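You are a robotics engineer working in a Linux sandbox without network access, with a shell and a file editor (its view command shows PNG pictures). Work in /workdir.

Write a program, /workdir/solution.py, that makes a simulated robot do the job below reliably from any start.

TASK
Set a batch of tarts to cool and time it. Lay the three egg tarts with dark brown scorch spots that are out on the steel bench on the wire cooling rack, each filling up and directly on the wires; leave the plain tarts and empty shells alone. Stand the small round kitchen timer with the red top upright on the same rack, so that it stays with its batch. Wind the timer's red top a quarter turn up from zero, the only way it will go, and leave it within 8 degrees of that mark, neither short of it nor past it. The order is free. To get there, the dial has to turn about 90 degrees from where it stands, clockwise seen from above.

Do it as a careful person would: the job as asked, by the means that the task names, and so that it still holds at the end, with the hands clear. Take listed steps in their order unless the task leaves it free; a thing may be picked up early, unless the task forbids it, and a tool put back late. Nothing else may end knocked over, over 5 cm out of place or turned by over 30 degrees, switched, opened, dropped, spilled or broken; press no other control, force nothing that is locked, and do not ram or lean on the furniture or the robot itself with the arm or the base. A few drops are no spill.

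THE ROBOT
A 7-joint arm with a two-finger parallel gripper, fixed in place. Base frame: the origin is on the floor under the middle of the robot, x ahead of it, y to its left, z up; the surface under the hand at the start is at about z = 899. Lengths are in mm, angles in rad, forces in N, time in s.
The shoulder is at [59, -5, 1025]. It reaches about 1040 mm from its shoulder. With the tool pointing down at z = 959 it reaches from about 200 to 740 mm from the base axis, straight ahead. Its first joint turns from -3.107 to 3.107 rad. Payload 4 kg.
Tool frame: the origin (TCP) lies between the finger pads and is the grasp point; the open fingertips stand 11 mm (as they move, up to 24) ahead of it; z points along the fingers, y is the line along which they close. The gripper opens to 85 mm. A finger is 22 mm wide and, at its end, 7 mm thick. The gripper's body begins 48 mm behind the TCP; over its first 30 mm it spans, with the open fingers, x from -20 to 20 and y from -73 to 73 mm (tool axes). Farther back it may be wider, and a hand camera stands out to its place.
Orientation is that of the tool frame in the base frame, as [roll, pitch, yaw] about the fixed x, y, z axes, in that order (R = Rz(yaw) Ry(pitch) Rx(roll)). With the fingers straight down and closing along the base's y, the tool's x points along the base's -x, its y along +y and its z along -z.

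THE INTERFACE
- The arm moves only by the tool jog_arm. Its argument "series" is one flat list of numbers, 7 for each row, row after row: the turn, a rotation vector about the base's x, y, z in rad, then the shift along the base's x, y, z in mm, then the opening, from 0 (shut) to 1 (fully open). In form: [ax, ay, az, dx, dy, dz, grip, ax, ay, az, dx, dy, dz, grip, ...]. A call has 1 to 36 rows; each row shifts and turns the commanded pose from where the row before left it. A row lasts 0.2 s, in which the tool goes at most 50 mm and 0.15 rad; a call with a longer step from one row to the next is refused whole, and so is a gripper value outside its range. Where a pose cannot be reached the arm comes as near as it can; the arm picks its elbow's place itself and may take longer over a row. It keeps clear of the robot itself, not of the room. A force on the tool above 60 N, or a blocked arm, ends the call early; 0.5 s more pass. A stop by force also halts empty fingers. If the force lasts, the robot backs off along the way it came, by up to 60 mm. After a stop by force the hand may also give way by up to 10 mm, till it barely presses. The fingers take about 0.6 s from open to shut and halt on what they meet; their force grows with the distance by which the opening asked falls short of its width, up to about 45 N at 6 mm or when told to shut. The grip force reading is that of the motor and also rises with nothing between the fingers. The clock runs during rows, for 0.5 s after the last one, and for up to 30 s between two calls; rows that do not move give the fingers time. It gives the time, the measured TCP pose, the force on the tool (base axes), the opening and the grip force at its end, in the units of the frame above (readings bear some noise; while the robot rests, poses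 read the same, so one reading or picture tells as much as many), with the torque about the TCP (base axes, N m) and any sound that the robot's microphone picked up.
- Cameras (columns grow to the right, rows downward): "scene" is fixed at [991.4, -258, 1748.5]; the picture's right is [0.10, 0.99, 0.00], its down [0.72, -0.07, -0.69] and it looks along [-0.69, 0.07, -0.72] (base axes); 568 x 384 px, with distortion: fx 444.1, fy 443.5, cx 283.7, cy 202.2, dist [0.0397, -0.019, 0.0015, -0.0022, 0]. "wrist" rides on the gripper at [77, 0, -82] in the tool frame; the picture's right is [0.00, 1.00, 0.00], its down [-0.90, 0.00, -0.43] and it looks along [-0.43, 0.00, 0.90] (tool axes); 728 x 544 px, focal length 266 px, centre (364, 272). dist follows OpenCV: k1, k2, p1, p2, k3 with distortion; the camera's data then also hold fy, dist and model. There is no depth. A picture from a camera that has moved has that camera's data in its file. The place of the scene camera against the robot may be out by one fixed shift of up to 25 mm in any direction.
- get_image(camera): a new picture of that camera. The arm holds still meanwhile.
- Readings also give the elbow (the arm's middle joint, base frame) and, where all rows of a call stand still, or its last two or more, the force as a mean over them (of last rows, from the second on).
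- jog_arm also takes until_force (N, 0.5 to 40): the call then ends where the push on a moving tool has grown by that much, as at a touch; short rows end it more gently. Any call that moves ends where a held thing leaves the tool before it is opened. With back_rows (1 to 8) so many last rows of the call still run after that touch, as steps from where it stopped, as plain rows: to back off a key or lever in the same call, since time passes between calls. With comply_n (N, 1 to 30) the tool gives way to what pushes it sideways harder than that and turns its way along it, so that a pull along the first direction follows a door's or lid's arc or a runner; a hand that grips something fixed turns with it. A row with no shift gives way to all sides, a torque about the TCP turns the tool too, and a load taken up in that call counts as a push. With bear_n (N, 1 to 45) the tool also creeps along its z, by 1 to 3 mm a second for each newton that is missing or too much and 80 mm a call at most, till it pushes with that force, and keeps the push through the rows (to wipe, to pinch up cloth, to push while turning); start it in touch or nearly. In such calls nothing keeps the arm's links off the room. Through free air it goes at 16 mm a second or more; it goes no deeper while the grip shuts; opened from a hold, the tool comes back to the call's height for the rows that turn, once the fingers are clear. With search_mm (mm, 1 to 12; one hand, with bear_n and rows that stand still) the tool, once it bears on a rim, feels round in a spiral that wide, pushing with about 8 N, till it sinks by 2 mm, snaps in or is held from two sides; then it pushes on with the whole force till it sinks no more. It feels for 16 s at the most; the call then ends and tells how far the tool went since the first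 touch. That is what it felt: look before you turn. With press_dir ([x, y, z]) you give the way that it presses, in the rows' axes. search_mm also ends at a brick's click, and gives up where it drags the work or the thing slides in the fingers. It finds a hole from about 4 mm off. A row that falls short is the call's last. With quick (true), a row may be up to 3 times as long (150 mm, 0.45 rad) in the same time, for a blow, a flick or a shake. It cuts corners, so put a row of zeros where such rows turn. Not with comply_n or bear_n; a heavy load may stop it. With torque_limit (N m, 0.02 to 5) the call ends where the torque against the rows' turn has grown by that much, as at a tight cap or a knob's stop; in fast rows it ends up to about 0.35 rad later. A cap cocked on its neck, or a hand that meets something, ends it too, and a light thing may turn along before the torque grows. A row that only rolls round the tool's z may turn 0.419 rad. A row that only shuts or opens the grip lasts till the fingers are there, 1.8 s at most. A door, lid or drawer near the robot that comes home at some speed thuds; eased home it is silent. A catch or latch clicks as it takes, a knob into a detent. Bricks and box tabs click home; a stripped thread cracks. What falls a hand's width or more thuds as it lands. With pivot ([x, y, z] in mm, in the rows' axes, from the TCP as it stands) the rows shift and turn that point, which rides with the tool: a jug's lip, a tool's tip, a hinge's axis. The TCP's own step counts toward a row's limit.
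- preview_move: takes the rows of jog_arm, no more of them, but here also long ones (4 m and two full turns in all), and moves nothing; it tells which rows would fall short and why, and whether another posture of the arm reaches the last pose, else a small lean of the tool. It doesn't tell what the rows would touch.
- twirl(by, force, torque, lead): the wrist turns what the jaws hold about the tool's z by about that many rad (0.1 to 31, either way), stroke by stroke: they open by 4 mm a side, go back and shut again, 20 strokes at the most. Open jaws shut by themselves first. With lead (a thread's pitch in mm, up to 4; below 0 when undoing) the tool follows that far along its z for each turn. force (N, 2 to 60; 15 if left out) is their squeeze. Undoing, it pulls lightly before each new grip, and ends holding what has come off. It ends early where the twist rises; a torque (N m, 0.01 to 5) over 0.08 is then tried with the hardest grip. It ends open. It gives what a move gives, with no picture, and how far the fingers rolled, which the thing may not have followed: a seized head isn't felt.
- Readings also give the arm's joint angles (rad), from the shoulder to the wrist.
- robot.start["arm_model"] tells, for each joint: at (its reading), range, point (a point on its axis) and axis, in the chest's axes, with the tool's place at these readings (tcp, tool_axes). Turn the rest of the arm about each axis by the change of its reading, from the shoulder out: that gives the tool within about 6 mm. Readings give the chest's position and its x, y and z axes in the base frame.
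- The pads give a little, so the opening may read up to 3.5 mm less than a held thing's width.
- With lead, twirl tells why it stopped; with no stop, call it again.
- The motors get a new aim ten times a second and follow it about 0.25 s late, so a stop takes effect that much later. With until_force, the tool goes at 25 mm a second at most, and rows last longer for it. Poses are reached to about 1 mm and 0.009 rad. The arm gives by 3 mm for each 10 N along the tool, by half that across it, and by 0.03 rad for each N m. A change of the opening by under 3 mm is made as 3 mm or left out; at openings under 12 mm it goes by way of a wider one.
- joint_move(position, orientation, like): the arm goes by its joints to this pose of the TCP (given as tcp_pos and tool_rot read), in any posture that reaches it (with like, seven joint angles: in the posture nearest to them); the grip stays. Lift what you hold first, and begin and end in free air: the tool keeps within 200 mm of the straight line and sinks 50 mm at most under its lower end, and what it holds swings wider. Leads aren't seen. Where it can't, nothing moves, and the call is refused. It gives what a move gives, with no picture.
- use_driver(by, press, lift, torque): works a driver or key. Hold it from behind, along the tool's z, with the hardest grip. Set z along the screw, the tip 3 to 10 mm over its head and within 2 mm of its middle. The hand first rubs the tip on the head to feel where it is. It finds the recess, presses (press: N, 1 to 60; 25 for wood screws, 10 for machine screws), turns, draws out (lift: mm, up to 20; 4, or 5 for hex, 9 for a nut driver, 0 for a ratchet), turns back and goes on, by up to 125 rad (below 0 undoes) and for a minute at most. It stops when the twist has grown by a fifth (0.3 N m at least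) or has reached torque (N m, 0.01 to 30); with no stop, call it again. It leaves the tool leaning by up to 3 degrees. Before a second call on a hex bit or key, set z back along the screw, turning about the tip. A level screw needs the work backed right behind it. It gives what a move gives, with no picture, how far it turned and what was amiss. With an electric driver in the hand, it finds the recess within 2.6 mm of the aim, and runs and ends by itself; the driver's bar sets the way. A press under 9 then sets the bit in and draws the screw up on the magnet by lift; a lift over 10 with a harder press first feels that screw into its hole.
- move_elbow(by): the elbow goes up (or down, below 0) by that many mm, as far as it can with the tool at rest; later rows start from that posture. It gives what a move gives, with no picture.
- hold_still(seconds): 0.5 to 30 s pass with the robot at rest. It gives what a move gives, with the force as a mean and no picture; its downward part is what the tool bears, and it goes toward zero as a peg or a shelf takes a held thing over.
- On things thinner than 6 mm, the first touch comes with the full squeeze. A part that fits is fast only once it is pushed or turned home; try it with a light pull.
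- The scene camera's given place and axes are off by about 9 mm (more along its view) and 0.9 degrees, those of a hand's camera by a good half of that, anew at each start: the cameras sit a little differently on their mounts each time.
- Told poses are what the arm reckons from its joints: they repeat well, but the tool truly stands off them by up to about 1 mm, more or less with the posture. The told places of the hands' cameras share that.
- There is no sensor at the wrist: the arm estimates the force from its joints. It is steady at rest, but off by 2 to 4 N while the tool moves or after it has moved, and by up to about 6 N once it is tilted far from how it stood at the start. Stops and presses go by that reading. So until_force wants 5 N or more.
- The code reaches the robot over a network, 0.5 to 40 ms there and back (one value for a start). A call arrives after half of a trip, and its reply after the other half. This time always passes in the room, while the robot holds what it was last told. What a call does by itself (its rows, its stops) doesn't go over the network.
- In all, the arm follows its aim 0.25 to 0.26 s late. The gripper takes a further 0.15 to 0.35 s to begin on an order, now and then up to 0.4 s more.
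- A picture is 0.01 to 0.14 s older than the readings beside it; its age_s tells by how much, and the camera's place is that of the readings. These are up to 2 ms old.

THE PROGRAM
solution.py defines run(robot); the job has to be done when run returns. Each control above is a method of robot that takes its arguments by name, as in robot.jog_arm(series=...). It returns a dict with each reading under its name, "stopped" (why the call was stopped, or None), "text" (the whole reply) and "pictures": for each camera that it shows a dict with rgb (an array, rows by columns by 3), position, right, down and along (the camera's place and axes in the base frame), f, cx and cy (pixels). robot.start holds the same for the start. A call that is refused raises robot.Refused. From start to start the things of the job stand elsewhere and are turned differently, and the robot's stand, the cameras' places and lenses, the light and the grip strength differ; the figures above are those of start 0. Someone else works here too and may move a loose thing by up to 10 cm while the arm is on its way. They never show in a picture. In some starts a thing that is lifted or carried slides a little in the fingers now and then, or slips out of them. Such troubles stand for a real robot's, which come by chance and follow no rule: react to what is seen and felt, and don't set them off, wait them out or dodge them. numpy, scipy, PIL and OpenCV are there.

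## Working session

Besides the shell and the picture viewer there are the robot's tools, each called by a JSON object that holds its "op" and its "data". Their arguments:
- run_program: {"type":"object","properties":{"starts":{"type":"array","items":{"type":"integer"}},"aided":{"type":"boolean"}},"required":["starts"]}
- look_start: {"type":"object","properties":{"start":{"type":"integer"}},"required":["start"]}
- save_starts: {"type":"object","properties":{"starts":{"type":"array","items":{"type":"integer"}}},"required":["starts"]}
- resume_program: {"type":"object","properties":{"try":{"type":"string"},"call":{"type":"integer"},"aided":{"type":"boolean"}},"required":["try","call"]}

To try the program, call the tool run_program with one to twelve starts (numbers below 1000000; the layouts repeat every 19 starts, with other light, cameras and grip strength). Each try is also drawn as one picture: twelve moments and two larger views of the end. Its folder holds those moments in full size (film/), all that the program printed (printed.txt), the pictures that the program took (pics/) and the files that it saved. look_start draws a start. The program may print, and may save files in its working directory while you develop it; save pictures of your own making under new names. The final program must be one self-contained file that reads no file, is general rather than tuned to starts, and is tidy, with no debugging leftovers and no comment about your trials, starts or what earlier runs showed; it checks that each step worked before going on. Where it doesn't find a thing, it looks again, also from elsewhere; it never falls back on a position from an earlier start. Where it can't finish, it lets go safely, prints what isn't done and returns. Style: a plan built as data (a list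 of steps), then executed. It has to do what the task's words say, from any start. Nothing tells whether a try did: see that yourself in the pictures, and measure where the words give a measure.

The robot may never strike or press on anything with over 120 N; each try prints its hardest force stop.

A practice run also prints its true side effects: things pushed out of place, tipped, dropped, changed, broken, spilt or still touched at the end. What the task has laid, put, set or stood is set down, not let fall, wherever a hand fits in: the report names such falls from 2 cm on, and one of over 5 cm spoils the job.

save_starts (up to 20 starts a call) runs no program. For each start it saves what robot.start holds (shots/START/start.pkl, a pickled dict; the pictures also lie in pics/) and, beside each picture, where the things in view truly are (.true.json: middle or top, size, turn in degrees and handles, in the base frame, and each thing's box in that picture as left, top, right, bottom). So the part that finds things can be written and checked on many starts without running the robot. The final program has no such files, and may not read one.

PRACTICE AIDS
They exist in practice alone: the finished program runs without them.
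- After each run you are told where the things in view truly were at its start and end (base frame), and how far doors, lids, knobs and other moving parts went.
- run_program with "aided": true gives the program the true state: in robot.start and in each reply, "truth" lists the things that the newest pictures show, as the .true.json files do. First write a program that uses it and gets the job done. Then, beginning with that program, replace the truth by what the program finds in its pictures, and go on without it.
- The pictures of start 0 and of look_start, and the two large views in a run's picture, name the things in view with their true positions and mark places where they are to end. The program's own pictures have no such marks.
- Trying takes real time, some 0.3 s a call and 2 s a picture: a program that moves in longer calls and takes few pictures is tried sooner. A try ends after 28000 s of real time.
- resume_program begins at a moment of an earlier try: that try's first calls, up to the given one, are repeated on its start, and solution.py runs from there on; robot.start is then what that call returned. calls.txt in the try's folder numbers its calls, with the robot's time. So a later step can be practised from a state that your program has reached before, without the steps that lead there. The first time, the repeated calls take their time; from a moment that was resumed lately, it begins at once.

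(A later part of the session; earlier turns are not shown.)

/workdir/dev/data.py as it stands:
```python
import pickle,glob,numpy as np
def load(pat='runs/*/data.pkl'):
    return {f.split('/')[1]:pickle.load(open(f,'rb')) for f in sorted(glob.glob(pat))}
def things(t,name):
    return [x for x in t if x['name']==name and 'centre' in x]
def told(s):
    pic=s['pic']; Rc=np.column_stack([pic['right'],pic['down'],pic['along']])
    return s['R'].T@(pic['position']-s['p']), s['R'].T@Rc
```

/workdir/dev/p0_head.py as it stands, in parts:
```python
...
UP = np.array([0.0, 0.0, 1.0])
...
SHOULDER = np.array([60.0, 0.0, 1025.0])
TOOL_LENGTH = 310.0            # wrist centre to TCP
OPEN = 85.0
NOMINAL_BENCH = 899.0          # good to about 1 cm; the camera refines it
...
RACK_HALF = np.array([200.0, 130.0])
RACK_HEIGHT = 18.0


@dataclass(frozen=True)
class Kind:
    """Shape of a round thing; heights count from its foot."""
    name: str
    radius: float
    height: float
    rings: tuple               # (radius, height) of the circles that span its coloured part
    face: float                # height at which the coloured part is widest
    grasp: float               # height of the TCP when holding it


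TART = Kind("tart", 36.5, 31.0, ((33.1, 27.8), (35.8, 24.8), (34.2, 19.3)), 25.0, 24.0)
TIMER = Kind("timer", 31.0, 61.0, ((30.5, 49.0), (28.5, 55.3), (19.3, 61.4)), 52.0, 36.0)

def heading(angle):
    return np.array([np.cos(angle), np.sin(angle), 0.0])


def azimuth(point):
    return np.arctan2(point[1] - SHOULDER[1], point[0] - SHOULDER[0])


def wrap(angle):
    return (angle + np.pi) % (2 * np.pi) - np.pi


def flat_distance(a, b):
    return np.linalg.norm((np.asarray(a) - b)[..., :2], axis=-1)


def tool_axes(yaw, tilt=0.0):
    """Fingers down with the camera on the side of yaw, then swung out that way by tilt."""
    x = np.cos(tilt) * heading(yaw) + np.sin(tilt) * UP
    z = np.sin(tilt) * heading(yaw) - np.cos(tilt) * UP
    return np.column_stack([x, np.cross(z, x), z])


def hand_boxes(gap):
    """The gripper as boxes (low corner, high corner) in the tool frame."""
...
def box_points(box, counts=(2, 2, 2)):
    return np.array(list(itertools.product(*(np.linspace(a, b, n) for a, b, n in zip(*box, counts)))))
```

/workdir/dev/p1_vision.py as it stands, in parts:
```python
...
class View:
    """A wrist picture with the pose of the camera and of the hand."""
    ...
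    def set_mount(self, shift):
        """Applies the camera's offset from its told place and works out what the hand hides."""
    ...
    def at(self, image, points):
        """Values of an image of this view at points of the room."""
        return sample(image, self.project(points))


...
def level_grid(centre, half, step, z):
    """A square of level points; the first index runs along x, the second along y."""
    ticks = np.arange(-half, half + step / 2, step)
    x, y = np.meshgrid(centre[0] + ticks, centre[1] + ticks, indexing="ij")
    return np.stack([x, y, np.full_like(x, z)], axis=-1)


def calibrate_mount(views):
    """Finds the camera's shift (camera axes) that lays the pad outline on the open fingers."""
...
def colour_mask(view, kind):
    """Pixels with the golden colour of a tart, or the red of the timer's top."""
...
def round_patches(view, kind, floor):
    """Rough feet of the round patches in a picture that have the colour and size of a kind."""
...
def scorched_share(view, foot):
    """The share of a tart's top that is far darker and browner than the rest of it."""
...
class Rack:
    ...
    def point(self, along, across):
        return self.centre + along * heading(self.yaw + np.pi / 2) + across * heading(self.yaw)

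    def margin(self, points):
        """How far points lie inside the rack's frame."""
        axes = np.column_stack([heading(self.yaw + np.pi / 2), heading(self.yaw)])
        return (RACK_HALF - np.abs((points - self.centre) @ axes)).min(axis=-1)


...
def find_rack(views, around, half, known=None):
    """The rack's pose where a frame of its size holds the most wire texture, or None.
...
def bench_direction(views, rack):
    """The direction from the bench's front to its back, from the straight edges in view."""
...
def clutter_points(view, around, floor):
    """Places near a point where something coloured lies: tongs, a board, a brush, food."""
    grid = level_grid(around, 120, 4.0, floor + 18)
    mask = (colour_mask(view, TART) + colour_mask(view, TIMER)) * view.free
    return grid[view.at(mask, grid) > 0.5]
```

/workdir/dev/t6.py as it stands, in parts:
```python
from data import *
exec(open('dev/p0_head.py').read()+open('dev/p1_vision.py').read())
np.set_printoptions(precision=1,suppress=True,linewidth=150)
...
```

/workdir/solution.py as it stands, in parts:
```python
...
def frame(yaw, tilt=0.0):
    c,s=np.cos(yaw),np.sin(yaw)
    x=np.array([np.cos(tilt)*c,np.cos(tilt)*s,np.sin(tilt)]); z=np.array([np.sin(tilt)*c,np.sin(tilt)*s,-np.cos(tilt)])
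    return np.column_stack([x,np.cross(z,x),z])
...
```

View /workdir/dev/m.png

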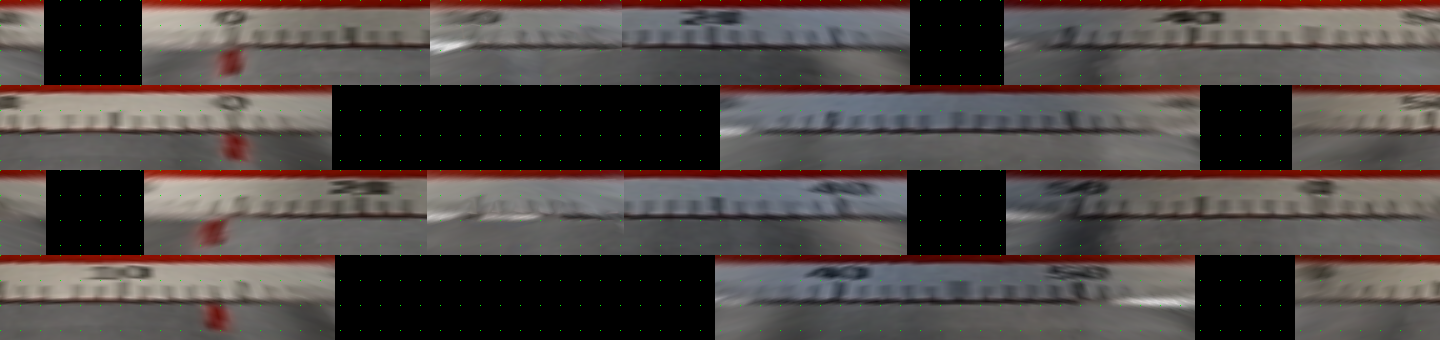

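```bash
cd /workdir; cat >> dev/p1_vision.py <<'E'

def unwrap_side(view, foot):
    """The timer's side as a strip (height by bearing), and how squarely each bearing is seen."""
    bearing, height = np.meshgrid(np.radians(BEARINGS), SIDE_HEIGHTS)
    points = foot + np.stack([30.8 * np.cos(bearing), 30.8 * np.sin(bearing), height], axis=-1)
    facing = np.cos(bearing[0] - np.arctan2(*(view.origin - foot)[1::-1]))
    weight = np.maximum(facing - 0.62, 0) * (view.at(view.free, points).min(axis=0) > 0.5)
    return view.at(view.colour, points), weight


def read_side(views, feet):
    """The pattern of the timer's scale and its weights, by bearing from the red index line.

    Also gives the bearing of that line in degrees. None if the line is not in the pictures."""
    pattern, redness, weights = 0.0, 0.0, 1e-6
    for view, foot in zip(views, feet):
        strip, weight = unwrap_side(view, foot)
        band = strip[SIDE_HEIGHTS > 35].mean(axis=2)
        shade = ndimage.gaussian_filter1d(band, 14, axis=1, mode="wrap")
        pattern = pattern + weight ** 2 * np.clip((band - shade) / (shade + 10), -0.5, 0.2)
        r, g, b = strip[SIDE_HEIGHTS < 31].mean(axis=0).T
        red = (r - g - 0.5 * np.abs(g - b)) / (r + g + 30)
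        redness = redness + weight ** 2 * (red - ndimage.median_filter(red, 61, mode="wrap"))
        weights = weights + weight ** 2
    redness = ndimage.gaussian_filter1d(redness / weights * (weights > 0.002), 3, mode="wrap")
    index = int(np.argmax(redness))
    if redness[index] < 0.04:
        return None
    return np.roll(pattern / weights, -index, axis=1), np.roll(np.sqrt(weights), -index), BEARINGS[index]


def dial_turn(before, after):
    """Degrees by which the scale has gone clockwise past the index line, and how well it matches."""
    turns, matches = np.arange(-20, 360), []
    for turn in turns:
        pattern, weight = np.roll(before[0], -turn, axis=1), np.roll(before[1], -turn) * after[1]
        power = np.sqrt((weight * pattern ** 2).sum() * (weight * after[0] ** 2).sum())
        matches.append((weight * pattern * after[0]).sum() / (power + 1e-9))
    return turns[np.argmax(matches)] * BEARINGS[1], max(matches)

E
python3 - <<'E'
s=open('dev/p0_head.py').read()
s=s.replace('''RACK_HEIGHT = 18.0
''','''RACK_HEIGHT = 18.0

# Places on the rack (along, across), mostly on its far half, which never overhangs the bench.
SLOTS = {
    "tart": [(-118, 55), (118, 55), (-62, -45), (62, -45), (0, -55), (-135, -40), (135, -40)],
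    "timer": [(0, 52), (-40, 58), (40, 58)],
}
CARRY_LIFTS = (38.0, 60.0, 92.0)   # foot of a carried thing over the bench: the lowest that is clear

# The timer's dial, in degrees.
QUARTER_TURN = 90.0
DIAL_AIM = QUARTER_TURN + 1.0      # the clockwork runs back by a tenth of a degree each second
DIAL_TOLERANCE = 3.0
BEARINGS = np.arange(0, 360, 0.5)
SIDE_HEIGHTS = np.arange(24.0, 47.6, 0.75)
''')
open('dev/p0_head.py','w').write(s)
E
cat > dev/p2_move.py <<'E'

# ---------------------------------------------------------------------------------------------
# Moving
# ---------------------------------------------------------------------------------------------

class Trouble(Exception):
    """A step did not work out this time."""


@dataclass
class Pose:
    position: np.ndarray
    yaw: float
    tilt: float = 0.0

    @property
    def axes(self):
        return tool_axes(self.yaw, self.tilt)

    @property
    def twist(self):
        """Yaw against the arm's own direction; the last joint cannot pass half a turn of it."""
        return wrap(self.yaw - azimuth(self.position))

    def shifted(self, by):
        return Pose(self.position + by, self.yaw, self.tilt)

    def backed(self, distance):
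        return self.shifted(-distance * self.axes[:, 2])

    def strain(self):
        """By how many mm the wrist would lie outside its comfortable range."""
        wrist = self.position - TOOL_LENGTH * self.axes[:, 2] - SHOULDER
        return max(0.0, np.linalg.norm(wrist) - 705, 250 - np.linalg.norm(wrist[:2]))


def around_base(angle, radius, z, twist, tilt):
    position = np.append(SHOULDER[:2], z) + radius * heading(angle)
    return Pose(position, angle + twist, tilt)


def polar(pose):
    return np.array([azimuth(pose.position), flat_distance(pose.position, SHOULDER), pose.position[2],
                     pose.twist, pose.tilt])


class Arm:
    """The robot's controls, in terms of poses."""

    def __init__(self, robot):
        self.robot, self.opening = robot, OPEN
        self.read(robot.start)

    def read(self, reply):
        self.tcp = np.array(reply["tcp_pos"], float)
        self.axes = Rotation.from_euler("xyz", reply["tool_rot"]).as_matrix()
        self.gap, self.squeeze = reply["finger_gap"], reply["grasp_force"]
        return reply["stopped"]

    @property
    def pose(self):
        yaw = np.arctan2(self.axes[0, 1], -self.axes[1, 1])
        return Pose(self.tcp, yaw, np.arcsin(np.clip(self.axes[2, 0], -1, 1)))

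    def jog(self, rows, **options):
        """Runs rows of turn and shift. Returns why they were stopped, or None."""
        for first in range(0, len(rows), 36):
            series = [float(v) for row in rows[first:first + 36] for v in (*row, self.opening / OPEN)]
            stopped = self.read(self.robot.jog_arm(series=series, **options))
            if stopped:
                return stopped
        return None

    def try_path(self, poses, step, **options):
        rows, position, axes = [], self.tcp, self.axes
        for pose in poses:
            turn, shift = Rotation.from_matrix(pose.axes @ axes.T).as_rotvec(), pose.position - position
            count = int(max(np.linalg.norm(shift) / step, np.linalg.norm(turn) * 300 / step)) + 1
            rows += [np.concatenate([turn, shift]) / count] * count
            position, axes = pose.position, pose.axes
        return self.jog(rows, **options)

    def follow(self, poses, step=40.0, **options):
        stopped = self.try_path(poses, step, **options)
        if stopped:
            raise Trouble(stopped)
        if np.linalg.norm(self.tcp - poses[-1].position) > 15:
            raise Trouble("the arm fell short of its goal")

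    def travel(self, goal, safe_z):
        """Takes the empty hand to a pose; longer ways go high and close round the base."""
        stops = [polar(self.pose), polar(goal)]
        if flat_distance(self.tcp, goal.position) > 160:
            stops[1:1] = [np.array([a, min(r, 500), max(z, safe_z), *rest]) for a, r, z, *rest in stops]
        path = []
        for start, end in zip(stops, stops[1:]):
            count = int(np.abs((end - start) * [500, 1, 1, 300, 300]).max() / 30) + 1
            path += [around_base(*values) for values in np.linspace(start, end, count + 1)[1:]]
        self.follow(path, step=44.0)

    def unfold(self, goal):
        """Goes to a pose high over the bench in a plain elbow-up posture."""
        self.follow([self.pose.shifted((goal.position[2] - self.tcp[2]) * UP)])
        posture = [azimuth(goal.position), 0.3, 0.0, 1.3, 0.0, 1.5, goal.twist]
        try:
            self.read(self.robot.joint_move(
                position=goal.position.tolist(), like=[float(q) for q in posture],
                orientation=Rotation.from_matrix(goal.axes).as_euler("xyz").tolist()))
        except self.robot.Refused:
            self.travel(goal, goal.position[2])

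    def grip(self, opening):
        self.opening = opening
        self.jog([np.zeros(6)] * 2)


# ---------------------------------------------------------------------------------------------
# Keeping clear
# ---------------------------------------------------------------------------------------------

def hand_points(gap):
    """Points on the gripper, its camera and the wrist, in the tool frame."""
    boxes = list(hand_boxes(gap)) + [((62, -48, -112), (92, 48, -75)), ((-40, -40, -170), (40, 40, -80))]
    return np.vstack([box_points(box, (3, 3, 3)) for box in boxes])


def clearance(points, posts):
    """Least distance between points and upright cylinders given as rows of x, y, top, radius."""
    if not len(posts):
        return np.inf
    sideways = flat_distance(points[:, None], posts[:, :3]) - posts[:, 3]
    return float(np.maximum(sideways, points[:, None, 2] - posts[:, 2]).min())


def crowding(room, wanted):
    """Cost of having less room than wanted."""
    return 0.25 * max(0.0, wanted - room) ** 2

E
cat > dev/p3_job.py <<'E'

# ---------------------------------------------------------------------------------------------
# The job
# ---------------------------------------------------------------------------------------------

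@dataclass(eq=False)
class Thing:
    kind: Kind
    foot: np.ndarray
    seen_from: float           # distance of the camera


class Job:
    """What is known about the bench, and the steps that change it."""

    def __init__(self, robot):
        self.arm = Arm(robot)
        self.mount = None
        self.bench, self.bench_weight = NOMINAL_BENCH, 0.01
        self.rack = None
        self.inward = None         # direction from the bench's front to its back
        self.open_depth = None     # up to this depth nothing tall stands on the bench
        self.things = []
        self.held = None           # height of the TCP over the foot of what it holds
        self.scale_at_zero = None
        self.dial = 0.0

    # What is where ---------------------------------------------------------------------------

    def snap(self):
        picture = self.arm.robot.get_image(camera="wrist")["pictures"]["wrist"]
        mount = np.zeros(3) if self.mount is None else self.mount
        return View(picture, self.arm.tcp, self.arm.axes, self.arm.gap, mount)

    def look(self):
        view = self.snap()
        self.note(view)
        return view

    def support(self, point):
        """Height of what a thing at this place stands on."""
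        return self.bench + RACK_HEIGHT * (self.rack is not None and self.rack.margin(point) > 0)

    def identify(self, view, kind, foot):
        """The thing that a round patch shows, or None if it is not one of the job's."""
        foot, quality = fit_outline(view, kind, foot, 15.0)
        ray = foot + kind.face * UP - view.origin
        distance, rise = np.linalg.norm(ray), foot[2] - self.support(foot)
        if quality < 0.6 or abs(rise) > 18 + 0.03 * distance or flat_distance(foot, SHOULDER) > 920:
            return None
        if kind is TART and scorched_share(view, foot) < 0.012:
            return None
        if distance > 300:
            return Thing(kind, foot - ray * rise / ray[2], distance)
        if quality > 0.9 and abs(self.rack.margin(foot)) > kind.radius:
            weight = (150 / distance) ** 4
            self.bench_weight += weight
            self.bench += rise * weight / self.bench_weight
            self.rack.centre[2] = self.bench + RACK_HEIGHT
        return Thing(kind, foot, distance)

    def note(self, view):
        """Brings the list of things up to date with a picture."""
        for kind in (TART, TIMER):
            mask = colour_mask(view, kind)
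            for thing in [t for t in self.things if t.kind is kind]:
                disc = level_grid(thing.foot, 20, 4.0, thing.foot[2] + kind.face)
                if view.at(view.free, disc).min() > 0.5 and view.at(mask, disc).mean() < 0.5:
                    self.things.remove(thing)
            for foot in round_patches(view, kind, self.bench + RACK_HEIGHT / 2):
                new = self.identify(view, kind, foot)
                if new is None:
                    continue
                same = [t for t in self.things
                        if t.kind is kind and (kind is TIMER or flat_distance(t.foot, new.foot) < 50)]
                if not any(t.seen_from < 0.7 * new.seen_from and flat_distance(t.foot, new.foot) < 12 for t in same):
                    self.things = [t for t in self.things if t not in same] + [new]

    def in_place(self, thing):
        if abs(thing.foot[2] - self.rack.centre[2]) > 9:
            return False
        if thing.kind is TIMER:
            return any(flat_distance(thing.foot, self.rack.point(*slot)) < 30 for slot in SLOTS["timer"])
        return self.rack.margin(thing.foot) > thing.kind.radius + 12

    def missing(self, kind):
        """How many things of a kind the rack still lacks."""
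        return (3 if kind is TART else 1) - sum(t.kind is kind and self.in_place(t) for t in self.things)

    def waiting(self, kind):
        """The things of a kind that are still to be fetched, nearest to the rack first."""
        things = [t for t in self.things if t.kind is kind and not self.in_place(t)]
        return sorted(things, key=self.distance_to_rack)[:max(0, self.missing(kind))]

    def distance_to_rack(self, thing):
        return flat_distance(thing.foot, self.rack.centre)

    def all_found(self):
        return self.rack is not None and all(len(self.waiting(k)) >= self.missing(k) for k in (TART, TIMER))

    def posts(self, but=None):
        return np.array([[*t.foot[:2], t.foot[2] + t.kind.height, t.kind.radius]
                         for t in self.things if t is not but]).reshape(-1, 4)

    def go(self, pose):
        self.arm.travel(pose, self.bench + 180)

    def survey(self):
        """Sweeps the camera over the bench; sweeps again from elsewhere if something is missing."""
        sweeps = [(np.arange(55, -96, -30), 430, 300, 90), (np.arange(-110, 71, 30), 480, 240, -90)]
        for angles, radius, height, twist in sweeps:
            poses = [around_base(a, radius, self.bench + height, np.radians(twist), 0.2) for a in np.radians(angles)]
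            if self.mount is None:
                self.arm.unfold(poses[0])
            views = []
            for pose in poses:
                self.go(pose)
                views.append(self.snap())
            if self.mount is None:
                self.mount = calibrate_mount(views)
                for view in views:
                    view.set_mount(self.mount)
            self.rack = find_rack(views, np.array([250, -100, self.bench + RACK_HEIGHT]), 660, self.rack)
            if self.rack is None:
                continue
            if self.inward is None:
                self.inward = bench_direction(views, self.rack)
                self.open_depth = self.rack.centre @ heading(self.inward) + 150
            for view in views:
                self.note(view)
            if self.all_found():
                return
        raise Trouble("not everything was found")

    def inspect_rack(self):
        """Looks down on the rack and on what stands on it."""
        self.go(Pose(self.rack.centre + 275 * UP, self.rack.yaw))
        view = self.snap()
        rack = find_rack([view], self.rack.centre, 360, self.rack)
        if rack is None:
            return self.survey()
        self.rack = rack
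        self.note(view)

    # Choosing poses --------------------------------------------------------------------------

    def choose_grasp(self, thing, view=None):
        """The most upright grasp that is in reach and clear of neighbours and of the bench's back."""
        posts = self.posts(but=thing)
        if view is not None:
            clutter = clutter_points(view, thing.foot, self.bench)
            clutter = clutter[flat_distance(clutter, thing.foot) > thing.kind.radius + 16]
            posts = np.vstack([posts, np.column_stack([clutter[:, :2], np.tile((self.bench + 30, 0), (len(clutter), 1))])])
        depth_limit = max(self.open_depth, thing.foot @ heading(self.inward) + 22)
        hand, options = hand_points(OPEN), []
        for swing, lean in itertools.product(range(-90, 91, 15), (0, 15, 25, 35, 45)):
            pose = Pose(thing.foot + thing.kind.grasp * UP, self.inward + np.radians(swing), np.radians(lean))
            if abs(pose.twist) > 2.4:
                continue
            points = np.vstack([hand @ pose.axes.T + pose.backed(d).position for d in (0, 25)])
            low = points[points[:, 2] < self.bench + 100]
            on_wires = (self.rack.margin(low) > -6) & (low[:, 2] < self.rack.centre[2] + 2)
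            cost = (0.1 * lean + 0.05 * abs(swing) + 5 * max(pose.strain(), pose.backed(150).strain())
                    + crowding(clearance(low, posts), 15) + 40 * on_wires.any()
                    + max(0.0, (points @ heading(self.inward)).max() - depth_limit))
            options.append((cost, pose))
        return min(options, key=lambda option: option[0])[1]

    def carry_path(self, kind, stops):
        """Poses that carry the held thing along straight legs, low where it can; and their cost."""
        start, end = stops[0], stops[-1]
        corners = np.array([stop.position for stop in stops])
        run = np.concatenate([[0], np.cumsum(flat_distance(corners[1:], corners[:-1]))])
        turn = wrap(end.yaw - self.inward) - wrap(start.yaw - self.inward)
        rim = np.array([kind.radius * heading(a) - self.held * UP for a in np.arange(16) * np.pi / 8])
        hand, posts, poses, lifts, cost = hand_points(self.arm.gap), self.posts(), [], [], 0.01 * run[-1]
        for share in np.linspace(0, 1, int(max(run[-1], 300 * abs(turn)) / 22) + 2):
            x, y = (np.interp(share * run[-1], run, corners[:, k]) for k in (0, 1))
            pose = Pose(np.array([x, y, self.bench + self.held]), start.yaw + share * turn, end.tilt)
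            points = np.vstack([hand @ pose.axes.T, rim]) + pose.position
            lifts.append(next((h for h in CARRY_LIFTS if clearance(points + h * UP, posts) > 10), CARRY_LIFTS[-1]))
            poses.append(pose)
        lifts = ndimage.maximum_filter1d(lifts, 3)
        poses = [pose.shifted(lift * UP) for pose, lift in zip(poses, lifts)]
        return cost + 0.1 * (lifts - CARRY_LIFTS[0]).sum() + 2 * max(p.strain() for p in poses), poses

    def choose_way(self, kind, tilt):
        """The carry to the best free place on the rack, and the pose that sets the thing down."""
        here, hand, posts, landings = self.arm.pose, hand_points(OPEN), self.posts(), []
        for along, across in SLOTS[kind.name]:
            foot, options = self.rack.point(along, across), []
            room = clearance(foot[None], posts) - kind.radius
            for swing in range(-90, 91, 15):
                pose = Pose(foot + self.held * UP, azimuth(foot) + np.radians(swing), tilt)
                options.append((0.03 * abs(swing) + 5 * pose.strain() + crowding(room, 25)
                                + crowding(clearance(hand @ pose.axes.T + pose.position, posts), 14)
                                + (8 * (across < 0) if kind is TART else 0.2 * abs(along)), pose))
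            landings += sorted(options, key=lambda option: option[0])[:2]
        detours = [[]] + [[Pose(self.rack.point(a, b), 0)] for a in (-150, -40, 40, 150) for b in (-40, 130)]
        ways = []
        for cost, landing in sorted(landings, key=lambda option: option[0])[:5]:
            for detour in detours:
                extra, path = self.carry_path(kind, [here, *detour, landing])
                ways.append((cost + extra, path, landing))
        return min(ways, key=lambda way: way[0])[1:]

    # Fetching --------------------------------------------------------------------------------

    def nearest(self, kind, point):
        things = [t for t in self.things if t.kind is kind and flat_distance(t.foot, point) < 130]
        if not things:
            raise Trouble(f"the {kind.name} is no longer there")
        return min(things, key=lambda t: flat_distance(t.foot, point))

    def sight(self, kind, point):
        """Takes a picture and returns it with the thing that it shows nearest to a point."""
        before = list(self.things)
        view = self.look()
        thing = self.nearest(kind, point)
        if thing in before and self.identify(view, kind, thing.foot) is None:
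            self.things.remove(thing)
            raise Trouble(f"the {kind.name} cannot be made out")
        return view, thing

    def line_up(self, thing):
        """Brings the open hand before a thing, following it if it has moved. Returns the grasp."""
        for _ in range(4):
            self.go(self.choose_grasp(thing).backed(150))
            view, seen = self.sight(thing.kind, thing.foot)
            if flat_distance(seen.foot, thing.foot) < 40:
                thing, grasp = seen, self.choose_grasp(seen, view)
                if abs(wrap(grasp.yaw - self.arm.pose.yaw)) + abs(grasp.tilt - self.arm.pose.tilt) > 0.1:
                    self.go(grasp.backed(150))
                self.arm.follow([grasp.backed(65)], step=25)
                view, seen = self.sight(thing.kind, thing.foot)
                if flat_distance(seen.foot, thing.foot) < 10:
                    floor = max(seen.foot[2], self.bench - 1)
                    return seen, Pose(np.append(seen.foot[:2], floor + seen.kind.grasp), grasp.yaw, grasp.tilt)
                self.arm.follow([grasp.backed(150)])
            thing = seen
        raise Trouble(f"the {thing.kind.name} does not stay put")

    def close_on(self, kind):
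        """Shuts the fingers: firmly on the timer, and on a tart only till it is felt."""
        if kind is TIMER:
            self.arm.grip(50.0)
        else:
            for opening in (65.5, 62.0, 58.5):
                self.arm.grip(opening)
                if self.arm.squeeze > 1.5:
                    break
        self.check_hold(kind)

    def check_hold(self, kind):
        holding = abs(self.arm.gap - 2 * kind.radius) < 5 if kind is TIMER else self.arm.squeeze > 0.5
        if not holding:
            self.held = None
            raise Trouble(f"the {kind.name} is not between the fingers")

    def pick_up(self, thing):
        """Grasps and lifts a thing. Returns the tilt of the hand, which it has to keep."""
        thing, grasp = self.line_up(thing)
        kind = thing.kind
        self.arm.follow([grasp.backed(45)], step=10)
        self.arm.follow([grasp], step=5, until_force=6.0)
        foot, quality = fit_outline(self.snap(), kind, thing.foot, 3.0)
        if quality < 0.15 or flat_distance(foot, thing.foot) > 7:
            raise Trouble(f"the {kind.name} has moved")
        self.close_on(kind)
        self.held = self.arm.tcp[2] - self.support(thing.foot)
        self.things.remove(thing)
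        rise = max(15.0, self.bench + CARRY_LIFTS[0] - self.support(thing.foot))
        loose = grasp.shifted(4 * UP)
        if kind is TIMER:      # tall enough to stand under a knob or handle, so it is drawn out first
            self.arm.follow([loose, loose.backed((rise - 4) / np.cos(grasp.tilt))], step=5, until_force=10.0)
        else:
            self.arm.follow([loose, grasp.shifted(rise * UP)], step=8)
        self.check_hold(kind)
        return grasp.tilt

    def set_down(self, pose):
        """Lowers the held thing till it stands, lets go and lifts the hand off."""
        self.arm.try_path([pose.shifted(-2 * UP)], 4.0, until_force=6.0)
        if self.arm.tcp[2] > pose.position[2] + 4:
            self.arm.try_path([pose.shifted(-2 * UP)], 3.0, until_force=8.0)
        self.held = None
        self.arm.grip(OPEN)
        self.arm.follow([self.arm.pose.shifted(85 * UP)], step=15)

    def carry_to_rack(self, kind, tilt):
        for _ in range(3):
            path, landing = self.choose_way(kind, tilt)
            self.arm.follow(path, step=30)
            self.check_hold(kind)
            rack = find_rack([self.snap()], self.rack.centre, 360, self.rack)
            if rack is self.rack:
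                return landing
            self.rack = rack or self.rack
        raise Trouble("the rack does not stay put")

    def fetch(self, kind):
        """Puts one more thing of a kind on the rack and checks that it is there."""
        lacking = self.missing(kind)
        if lacking > 0 and not self.waiting(kind):
            self.survey()
        if not self.waiting(kind):
            return
        tilt = self.pick_up(self.waiting(kind)[0])
        landing = self.carry_to_rack(kind, tilt)
        self.set_down(landing)
        self.inspect_rack()
        if self.missing(kind) >= lacking:
            raise Trouble(f"the {kind.name} is not on the rack as it should be")

    def recover(self):
        """Sets down whatever is held, frees the hand and looks at where it was."""
        if self.held is not None and self.arm.squeeze > 0.5:
            foot = np.append(self.arm.tcp[:2], self.support(self.arm.tcp))
            self.set_down(Pose(foot + self.held * UP, self.arm.pose.yaw, self.arm.pose.tilt))
        self.held = None
        self.arm.grip(OPEN)
        if self.rack is not None and self.arm.tcp[2] < self.bench + 140:
            pose = self.arm.pose
            rise = self.bench + 150 - self.arm.tcp[2]
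            over_rack = self.rack.margin(pose.position) > 0
            self.arm.try_path([pose.shifted(rise * UP) if over_rack else pose.backed(rise / np.cos(pose.tilt))], 15.0)
            self.look()

    # Winding ---------------------------------------------------------------------------------

    def timer(self):
        placed = [t for t in self.things if t.kind is TIMER and self.in_place(t)]
        if not placed:
            raise Trouble("the timer is not on the rack")
        return placed[0]

    def view_sides(self, twists):
        """Photographs the timer from some sides. Returns the reading of its side and its foot."""
        views, feet = [], []
        for twist in twists:
            foot = self.timer().foot
            side = azimuth(foot) + twist
            poses = [Pose(foot + out * heading(side) + 86 * UP, side, tilt) for out, tilt in ((52, -0.12), (35, 0.0))]
            self.go(min(poses, key=Pose.strain))
            view = self.look()
            foot, quality = fit_outline(view, TIMER, self.timer().foot, 3.0)
            if quality > 0.6:
                views.append(view)
                feet.append(foot)
        if len(feet) < len(twists) or np.ptp(feet, axis=0).max() > 6:
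            raise Trouble("the timer was not seen steadily")
        return read_side(views, feet), np.mean(feet, axis=0)

    def view_all_round(self):
        side, foot = self.view_sides(np.radians([-144, -72, 0, 72, 144]))
        if side is None:
            raise Trouble("the timer's index line was not found")
        return side, foot

    def turn_dial(self, foot, degrees):
        """Turns the top clockwise, bearing down so that the body stays where it is."""
        angle = np.radians(degrees)
        grasp = Pose(foot + 57 * UP, azimuth(foot) + angle / 2)
        self.go(grasp.backed(35))
        self.arm.follow([grasp.backed(33)])
        seen, quality = fit_outline(self.snap(), TIMER, foot, 3.0)
        if quality < 0.4 or flat_distance(seen, foot) > 5:
            raise Trouble("the timer has moved")
        self.arm.follow([grasp], step=5, until_force=8.0)
        self.close_on(TIMER)
        count = int(abs(angle) / 0.08) + 1
        self.arm.jog([np.zeros(6)] * 4, bear_n=18.0)
        self.arm.jog([np.array([0, 0, -angle / count, 0, 0, 0])] * count + [np.zeros(6)] * 2, bear_n=18.0)
        self.arm.grip(OPEN)
        self.arm.follow([self.arm.pose.shifted(35 * UP)], step=12)

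    def read_dial(self, side):
        turn, match = dial_turn(self.scale_at_zero, side)
        if match < 0.45:
            raise Trouble("the timer's scale cannot be read")
        self.dial = turn

    def wind(self):
        """Winds the timer, and corrects it till its scale reads a quarter turn."""
        side, foot = self.view_all_round()
        if self.scale_at_zero is None:
            self.scale_at_zero = side
        self.read_dial(side)
        for _ in range(4):
            if abs(self.dial - DIAL_AIM) <= DIAL_TOLERANCE:
                return
            self.turn_dial(foot, DIAL_AIM + 1.0 - self.dial)
            twist = np.clip(wrap(np.radians(side[2]) - azimuth(foot)), -2.6, 2.6)
            side, seen = self.view_sides([twist])
            if side is None or flat_distance(seen, foot) > 2.5:
                side, foot = self.view_all_round()
            self.read_dial(side)
        if abs(self.dial - DIAL_AIM) > DIAL_TOLERANCE:
            raise Trouble(f"the dial stands at {self.dial:.0f} degrees")

    def left_undone(self):
        if self.rack is None:
            return ["the rack was not found"]
        undone = [f"{self.missing(k)} {k.name}(s) not on the rack" for k in (TART, TIMER) if self.missing(k) > 0]
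        if abs(self.dial - DIAL_AIM) > 2 * DIAL_TOLERANCE:
            undone.append(f"the timer's dial stands at {self.dial:.0f} degrees, not {QUARTER_TURN:.0f}")
        return undone


# ---------------------------------------------------------------------------------------------
# The plan
# ---------------------------------------------------------------------------------------------

@dataclass(frozen=True)
class Step:
    title: str
    action: object
    arguments: tuple = ()
    attempts: int = 4


def make_plan(job):
    """The steps that are left: the nearest things first, and the timer wound last, since it runs."""
    kinds = [t.kind for t in sorted(job.waiting(TART) + job.waiting(TIMER), key=job.distance_to_rack)]
    for kind in (TART, TIMER):
        kinds += [kind] * (job.missing(kind) - kinds.count(kind))
    return [Step(f"put a {kind.name} on the rack", job.fetch, (kind,)) for kind in kinds] + [
        Step("wind the timer", job.wind, attempts=3),
        Step("check the rack with the hand clear", job.inspect_rack, attempts=2),
    ]


def execute(job, plan):
    for step in plan:
        for _ in range(step.attempts):
            try:
                step.action(*step.arguments)
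                print(f"{step.title}: done")
                break
            except (Trouble, job.arm.robot.Refused) as trouble:
                print(f"{step.title}: {trouble}")
                try:
                    job.recover()
                except (Trouble, job.arm.robot.Refused) as worse:
                    print(f"freeing the hand: {worse}")


def run(robot):
    job = Job(robot)
    execute(job, [Step("find the rack, the tarts and the timer", job.survey, attempts=2)])
    for _ in range(3):
        if job.rack is None or not job.left_undone():
            break
        execute(job, make_plan(job))
    undone = job.left_undone()
    print("NOT DONE: " + "; ".join(undone) if undone else f"Done; the dial reads {job.dial:.0f} degrees.")
E
cat > dev/dbg.py <<'E'

# ---- development instrumentation ----
import pickle as _pk, time as _tm
np.set_printoptions(precision=1, suppress=True, linewidth=170)
_LOG=[]; _run=run; _TR=[None]
def _fmt(x):
    if isinstance(x,Thing): return f"{x.kind.name}{x.foot}"
    if isinstance(x,Pose): return f"P{x.position} y{np.degrees(x.yaw):.0f} t{np.degrees(x.tilt):.0f} s{x.strain():.0f}"
    if isinstance(x,Rack): return f"R{x.centre} {np.degrees(x.yaw):.1f}"
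    if isinstance(x,Kind): return x.name
    if isinstance(x,View): return 'V'
    if isinstance(x,np.ndarray): return str(x) if x.size<5 else 'A'
    if isinstance(x,(list,tuple)):
        if len(x)>5 and isinstance(x[0],Pose): return f"path{len(x)} zmax{max(p.position[2] for p in x)-min(p.position[2] for p in x):.0f}"
        return '('+', '.join(_fmt(v) for v in x[:6])+')'
    if isinstance(x,(float,np.floating)): return f"{x:.2f}"
    return str(x)
def _wrap(owner,name,extra=None,args=True):
    f=owner[name] if isinstance(owner,dict) else getattr(owner,name)
    def g(*a,**k):
        r=f(*a,**k); print('   .',name,_fmt([v for v in a if not isinstance(v,(Job,Arm))]) if args else '','->',_fmt(r),extra(a[0]) if extra else ''); return r
    if isinstance(owner,dict): owner[name]=g
    else: setattr(owner,name,g)
for n in ('calibrate_mount','find_rack','bench_direction','dial_turn','read_side'): _wrap(globals(),n,args=False)
for n in ('line_up','choose_way','turn_dial'): _wrap(Job,n,lambda j:f'bench {j.bench:.1f}')
for n in ('survey','inspect_rack'): _wrap(Job,n,lambda j:_fmt(j.things))
_wrap(Arm,'grip',lambda a:f'gap {a.gap} sq {a.squeeze} at {a.tcp}')
_fo=fit_outline
def fit_outline(v,k,f,h):
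    r=_fo(v,k,f,h)
    if h<5: print('   . fit',k.name,r[0]-f,'q%.2f'%r[1])
    return r
_rd=Arm.read
def _read(self,reply):
    s=_rd(self,reply); self.t=reply['t']
    if s: print('   ! t',reply['t'],s[:110],self.tcp,reply['contact_force'])
    return s
Arm.read=_read
_sn=Job.snap
def _snap(self):
    v=_sn(self); _LOG.append(dict(t=self.arm.t,p=v.tcp,R=v.tool,gap=v.gap,origin=v.told_origin,bench=self.bench,mount=self.mount)); return v
Job.snap=_snap
def run(robot):
    t=_tm.process_time()
    try: _run(robot)
    finally:
        _pk.dump(_LOG,open('views.pkl','wb')); print('   . cpu %.0f s, pictures %d'%(_tm.process_time()-t,len(_LOG)))
E
cat > dev/build.sh <<'E'
#!/bin/bash
cd /workdir; cat dev/p0_head.py dev/p1_vision.py dev/p2_move.py dev/p3_job.py > solution.py
[ "$1" = dbg ] && cat dev/dbg.py >> solution.py
python3 -c "import ast;ast.parse(open('solution.py').read())"; wc -l solution.py
E
chmod +x dev/build.sh; dev/build.sh dbg
cat > dev/t7.py <<'E'
from data import *
exec(open('dev/p0_head.py').read()+open('dev/p1_vision.py').read())
d=load('runs/003*/data.pkl')['003_start7']
V=[View(s['pic'],s['p'],s['R'],85.2,np.zeros(3)) for s in d['shots']]
sh=calibrate_mount(V[:6]); F={}
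for i,v in enumerate(V):
    v.set_mount(sh); F[i]=fit_outline(v,TIMER,np.array([416,-401,914.]),3)[0]
b=read_side(V[6:11],[F[i] for i in range(6,11)]); print(b[2])
for ii in ([14],[15],[16],[17],[18],range(14,19)):
    a=read_side([V[i] for i in ii],[F[i] for i in ii]); print(list(ii),None if a is None else (a[2],dial_turn(b,a)))
E
python3 dev/t7.py
```

```text
1031 solution.py
58.0
[14] None
[15] None
[16] None
[17] (np.float64(54.0), (np.float64(84.0), np.float64(0.886427162446903)))
[18] (np.float64(53.0), (np.float64(82.5), np.float64(0.8721443940436937)))
[14, 15, 16, 17, 18] (np.float64(54.0), (np.float64(84.0), np.float64(0.8832006633931746)))
```

{"op": "run_program", "data": {"starts": [26]}}

```text
start 26: the program ran to its end; ended at 587 s after 314 calls; force stops 0; side effects: none; picture: runs/005_start26/film.png
truly, at the start (base frame, mm): portuguese egg tart middle [224.0, -648.0, 911.0], turned -70.0 degrees; cooling rack top [372.0, -365.0, 914.0], turned -129.0 degrees; portuguese egg tart middle [60.0, -703.0, 911.0], turned -73.0 degrees; portuguese egg tart middle [524.0, -86.0, 911.0], turned 58.0 degrees; kitchen timer middle [854.0, -114.0, 913.0], turned -172.0 degrees; dial middle [854.0, -114.0, 943.0], turned to 0.0 degrees (shut 0.0, open 355.0)
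truly, at the end (base frame, mm): portuguese egg tart middle [343.0, -492.0, 929.0], turned -91.0 degrees; cooling rack top [373.0, -365.0, 914.0], turned -129.0 degrees; portuguese egg tart middle [260.0, -444.0, 929.0], turned -83.0 degrees; portuguese egg tart middle [493.0, -308.0, 929.0], turned 64.0 degrees; kitchen timer middle [432.0, -415.0, 931.0], turned 163.0 degrees; dial middle [432.0, -415.0, 961.0], turned to 87.4 degrees (shut 0.0, open 355.0); cooling rack middle [373.0, -365.0, 905.0], turned -129.0 degrees; pastry brush middle [545.0, -477.0, 903.0], turned -129.0 degrees; kitchen scale tare button middle [473.0, -660.0, 915.0], slid to -0.0 (shut 0.0, open 2.0); egg wash bowl middle [661.0, -517.0, 919.0], turned -129.0 degrees
truly, parts that move: dial turns from 0 (shut) to 355 (open) degrees: 0 at the start, 0 to 90.2 on the way, 87.4 at the end; mini oven temperature dial turns from 0 (shut) to 270 (open) degrees: 0 at the start, 0 to 0 on the way, 0 at the end; pastry tool drawer slides from 0 (shut) to 350 (open) mm: 0 at the start, 0 to 0 on the way, 0 at the end; mini oven timer dial turns from 0 (shut) to 270 (open) degrees: 0 at the start, 0 to 0 on the way, 0 at the end; stationery drawer slides from 0 (shut) to 350 (open) mm: 0 at the start, 0 to 0 on the way, 0 at the end; kitchen scale tare button slides from 0 (shut) to 2 (open) mm: -0 at the start, -0 to -0 on the way, -0 at the end; four-tart box lid turns from 0 (shut) to 115 (open) degrees: 110.2 at the start, 110.2 to 110.2 on the way, 110.2 at the end; mini oven door turns from 0 (shut) to 88 (open) degrees: -0 at the start, -0 to -0 on the way, -0 at the end
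.86) 
   . fit timer [-0.7  0.2 -0.4] q1.00
   . grip (50.00) -> None gap 61.1 sq 35.9 at [ 427.3 -407.2  971.4]
   . grip (85.00) -> None gap 85.1 sq 0.2 at [ 428.  -410.   971.2]
   . turn_dial ([ 427.6 -407.   914.2], 6.00) -> None bench 895.9
   . fit timer [0.  0.  0.1] q1.00
   . read_side  -> (A, A, 80.50) 
   . fit timer [-0.  0.  0.] q1.00
   . fit timer [-0.  -0.1  0. ] q1.00
   . fit timer [-0. -0.  0.] q1.00
   . fit timer [ 0.1 -0.   0.1] q1.00
   . fit timer [-0.   0.2  0.1] q1.00
   . read_side  -> (A, A, 80.00) 
   . dial_turn  -> (84.00, 0.87) 
wind the timer: the dial stands at 84 degrees
   . grip (85.00) -> None gap 85.1 sq 0.1 at [ 422.2 -358.6  998.6]
   . fit timer [-0.1 -0.   0.1] q1.00
   . fit timer [-0.1 -0.1  0.1] q1.00
   . fit timer [ 0.1 -0.1  0.1] q1.00
   . fit timer [-0.1 -0.   0. ] q1.00
   . fit timer [-0.   0.2  0.1] q1.00
   . read_side  -> (A, A, 80.50) 
   . dial_turn  -> (81.50, 0.86) 
   . fit timer [-0.6  0.1 -0.4] q1.00
   . grip (50.00) -> None gap 61.1 sq 36.0 at [ 428.4 -411.   971.9]
   . grip (85.00) -> None gap 85.1 sq 0.1 at [ 429.5 -412.8  971.7]
   . turn_dial ([ 428.3 -410.   914.2], 10.50) -> None bench 895.9
   . fit timer [0.  0.1 0.1] q1.00
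   . read_side  -> (A, A, 77.50) 
   . dial_turn  -> (87.00, 0.85) 
   . fit timer [ 0.3 -1.9 -0.5] q1.00
   . grip (50.00) -> None gap 62.1 sq 35.6 at [ 427.  -409.5  971.6]
   . grip (85.00) -> None gap 85.1 sq 0.1 at [ 428.6 -410.9  971. ]
   . turn_dial ([ 428.3 -410.   914.2], 5.00) -> None bench 895.9
   . fit timer [0.  0.1 0.1] q1.00
   . read_side  -> (A, A, 74.50) 
   . fit timer [-0.   0.   0.1] q1.00
   . fit timer [-0.  -0.1  0.1] q1.00
   . fit timer [ 0.  -0.1  0. ] q1.00
   . fit timer [0. 0. 0.] q1.00
   . fit timer [0. 0. 0.] q1.00
   . read_side  -> (A, A, 74.50) 
   . dial_turn  -> (84.50, 0.85) 
   . fit timer [-0.5 -0.3 -0.6] q1.00
   . grip (50.00) -> None gap 62.1 sq 35.8 at [ 431.  -413.6  971.6]
   . grip (85.00) -> None gap 84.8 sq 0.0 at [ 432.4 -415.2  970.8]
   . turn_dial ([ 431.1 -413.3  914.3], 7.50) -> None bench 895.9
   . fit timer [0.  0.1 0.1] q1.00
   . read_side  -> (A, A, 72.50) 
   . dial_turn  -> (88.00, 0.85) 
wind the timer: done
   . find_rack  -> R[ 375.8 -363.9  913.9] -39.3 
   . inspect_rack () -> None (tart[ 343.8 -490.1  913.2], tart[ 494.6 -309.   913.4], timer[ 432.4 -414.7  914.1], tart[ 260.7 -443.4  913.9])
check the rack with the hand clear: done
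Done; the dial reads 88 degrees.
   . cpu 20 s, pictures 99
```

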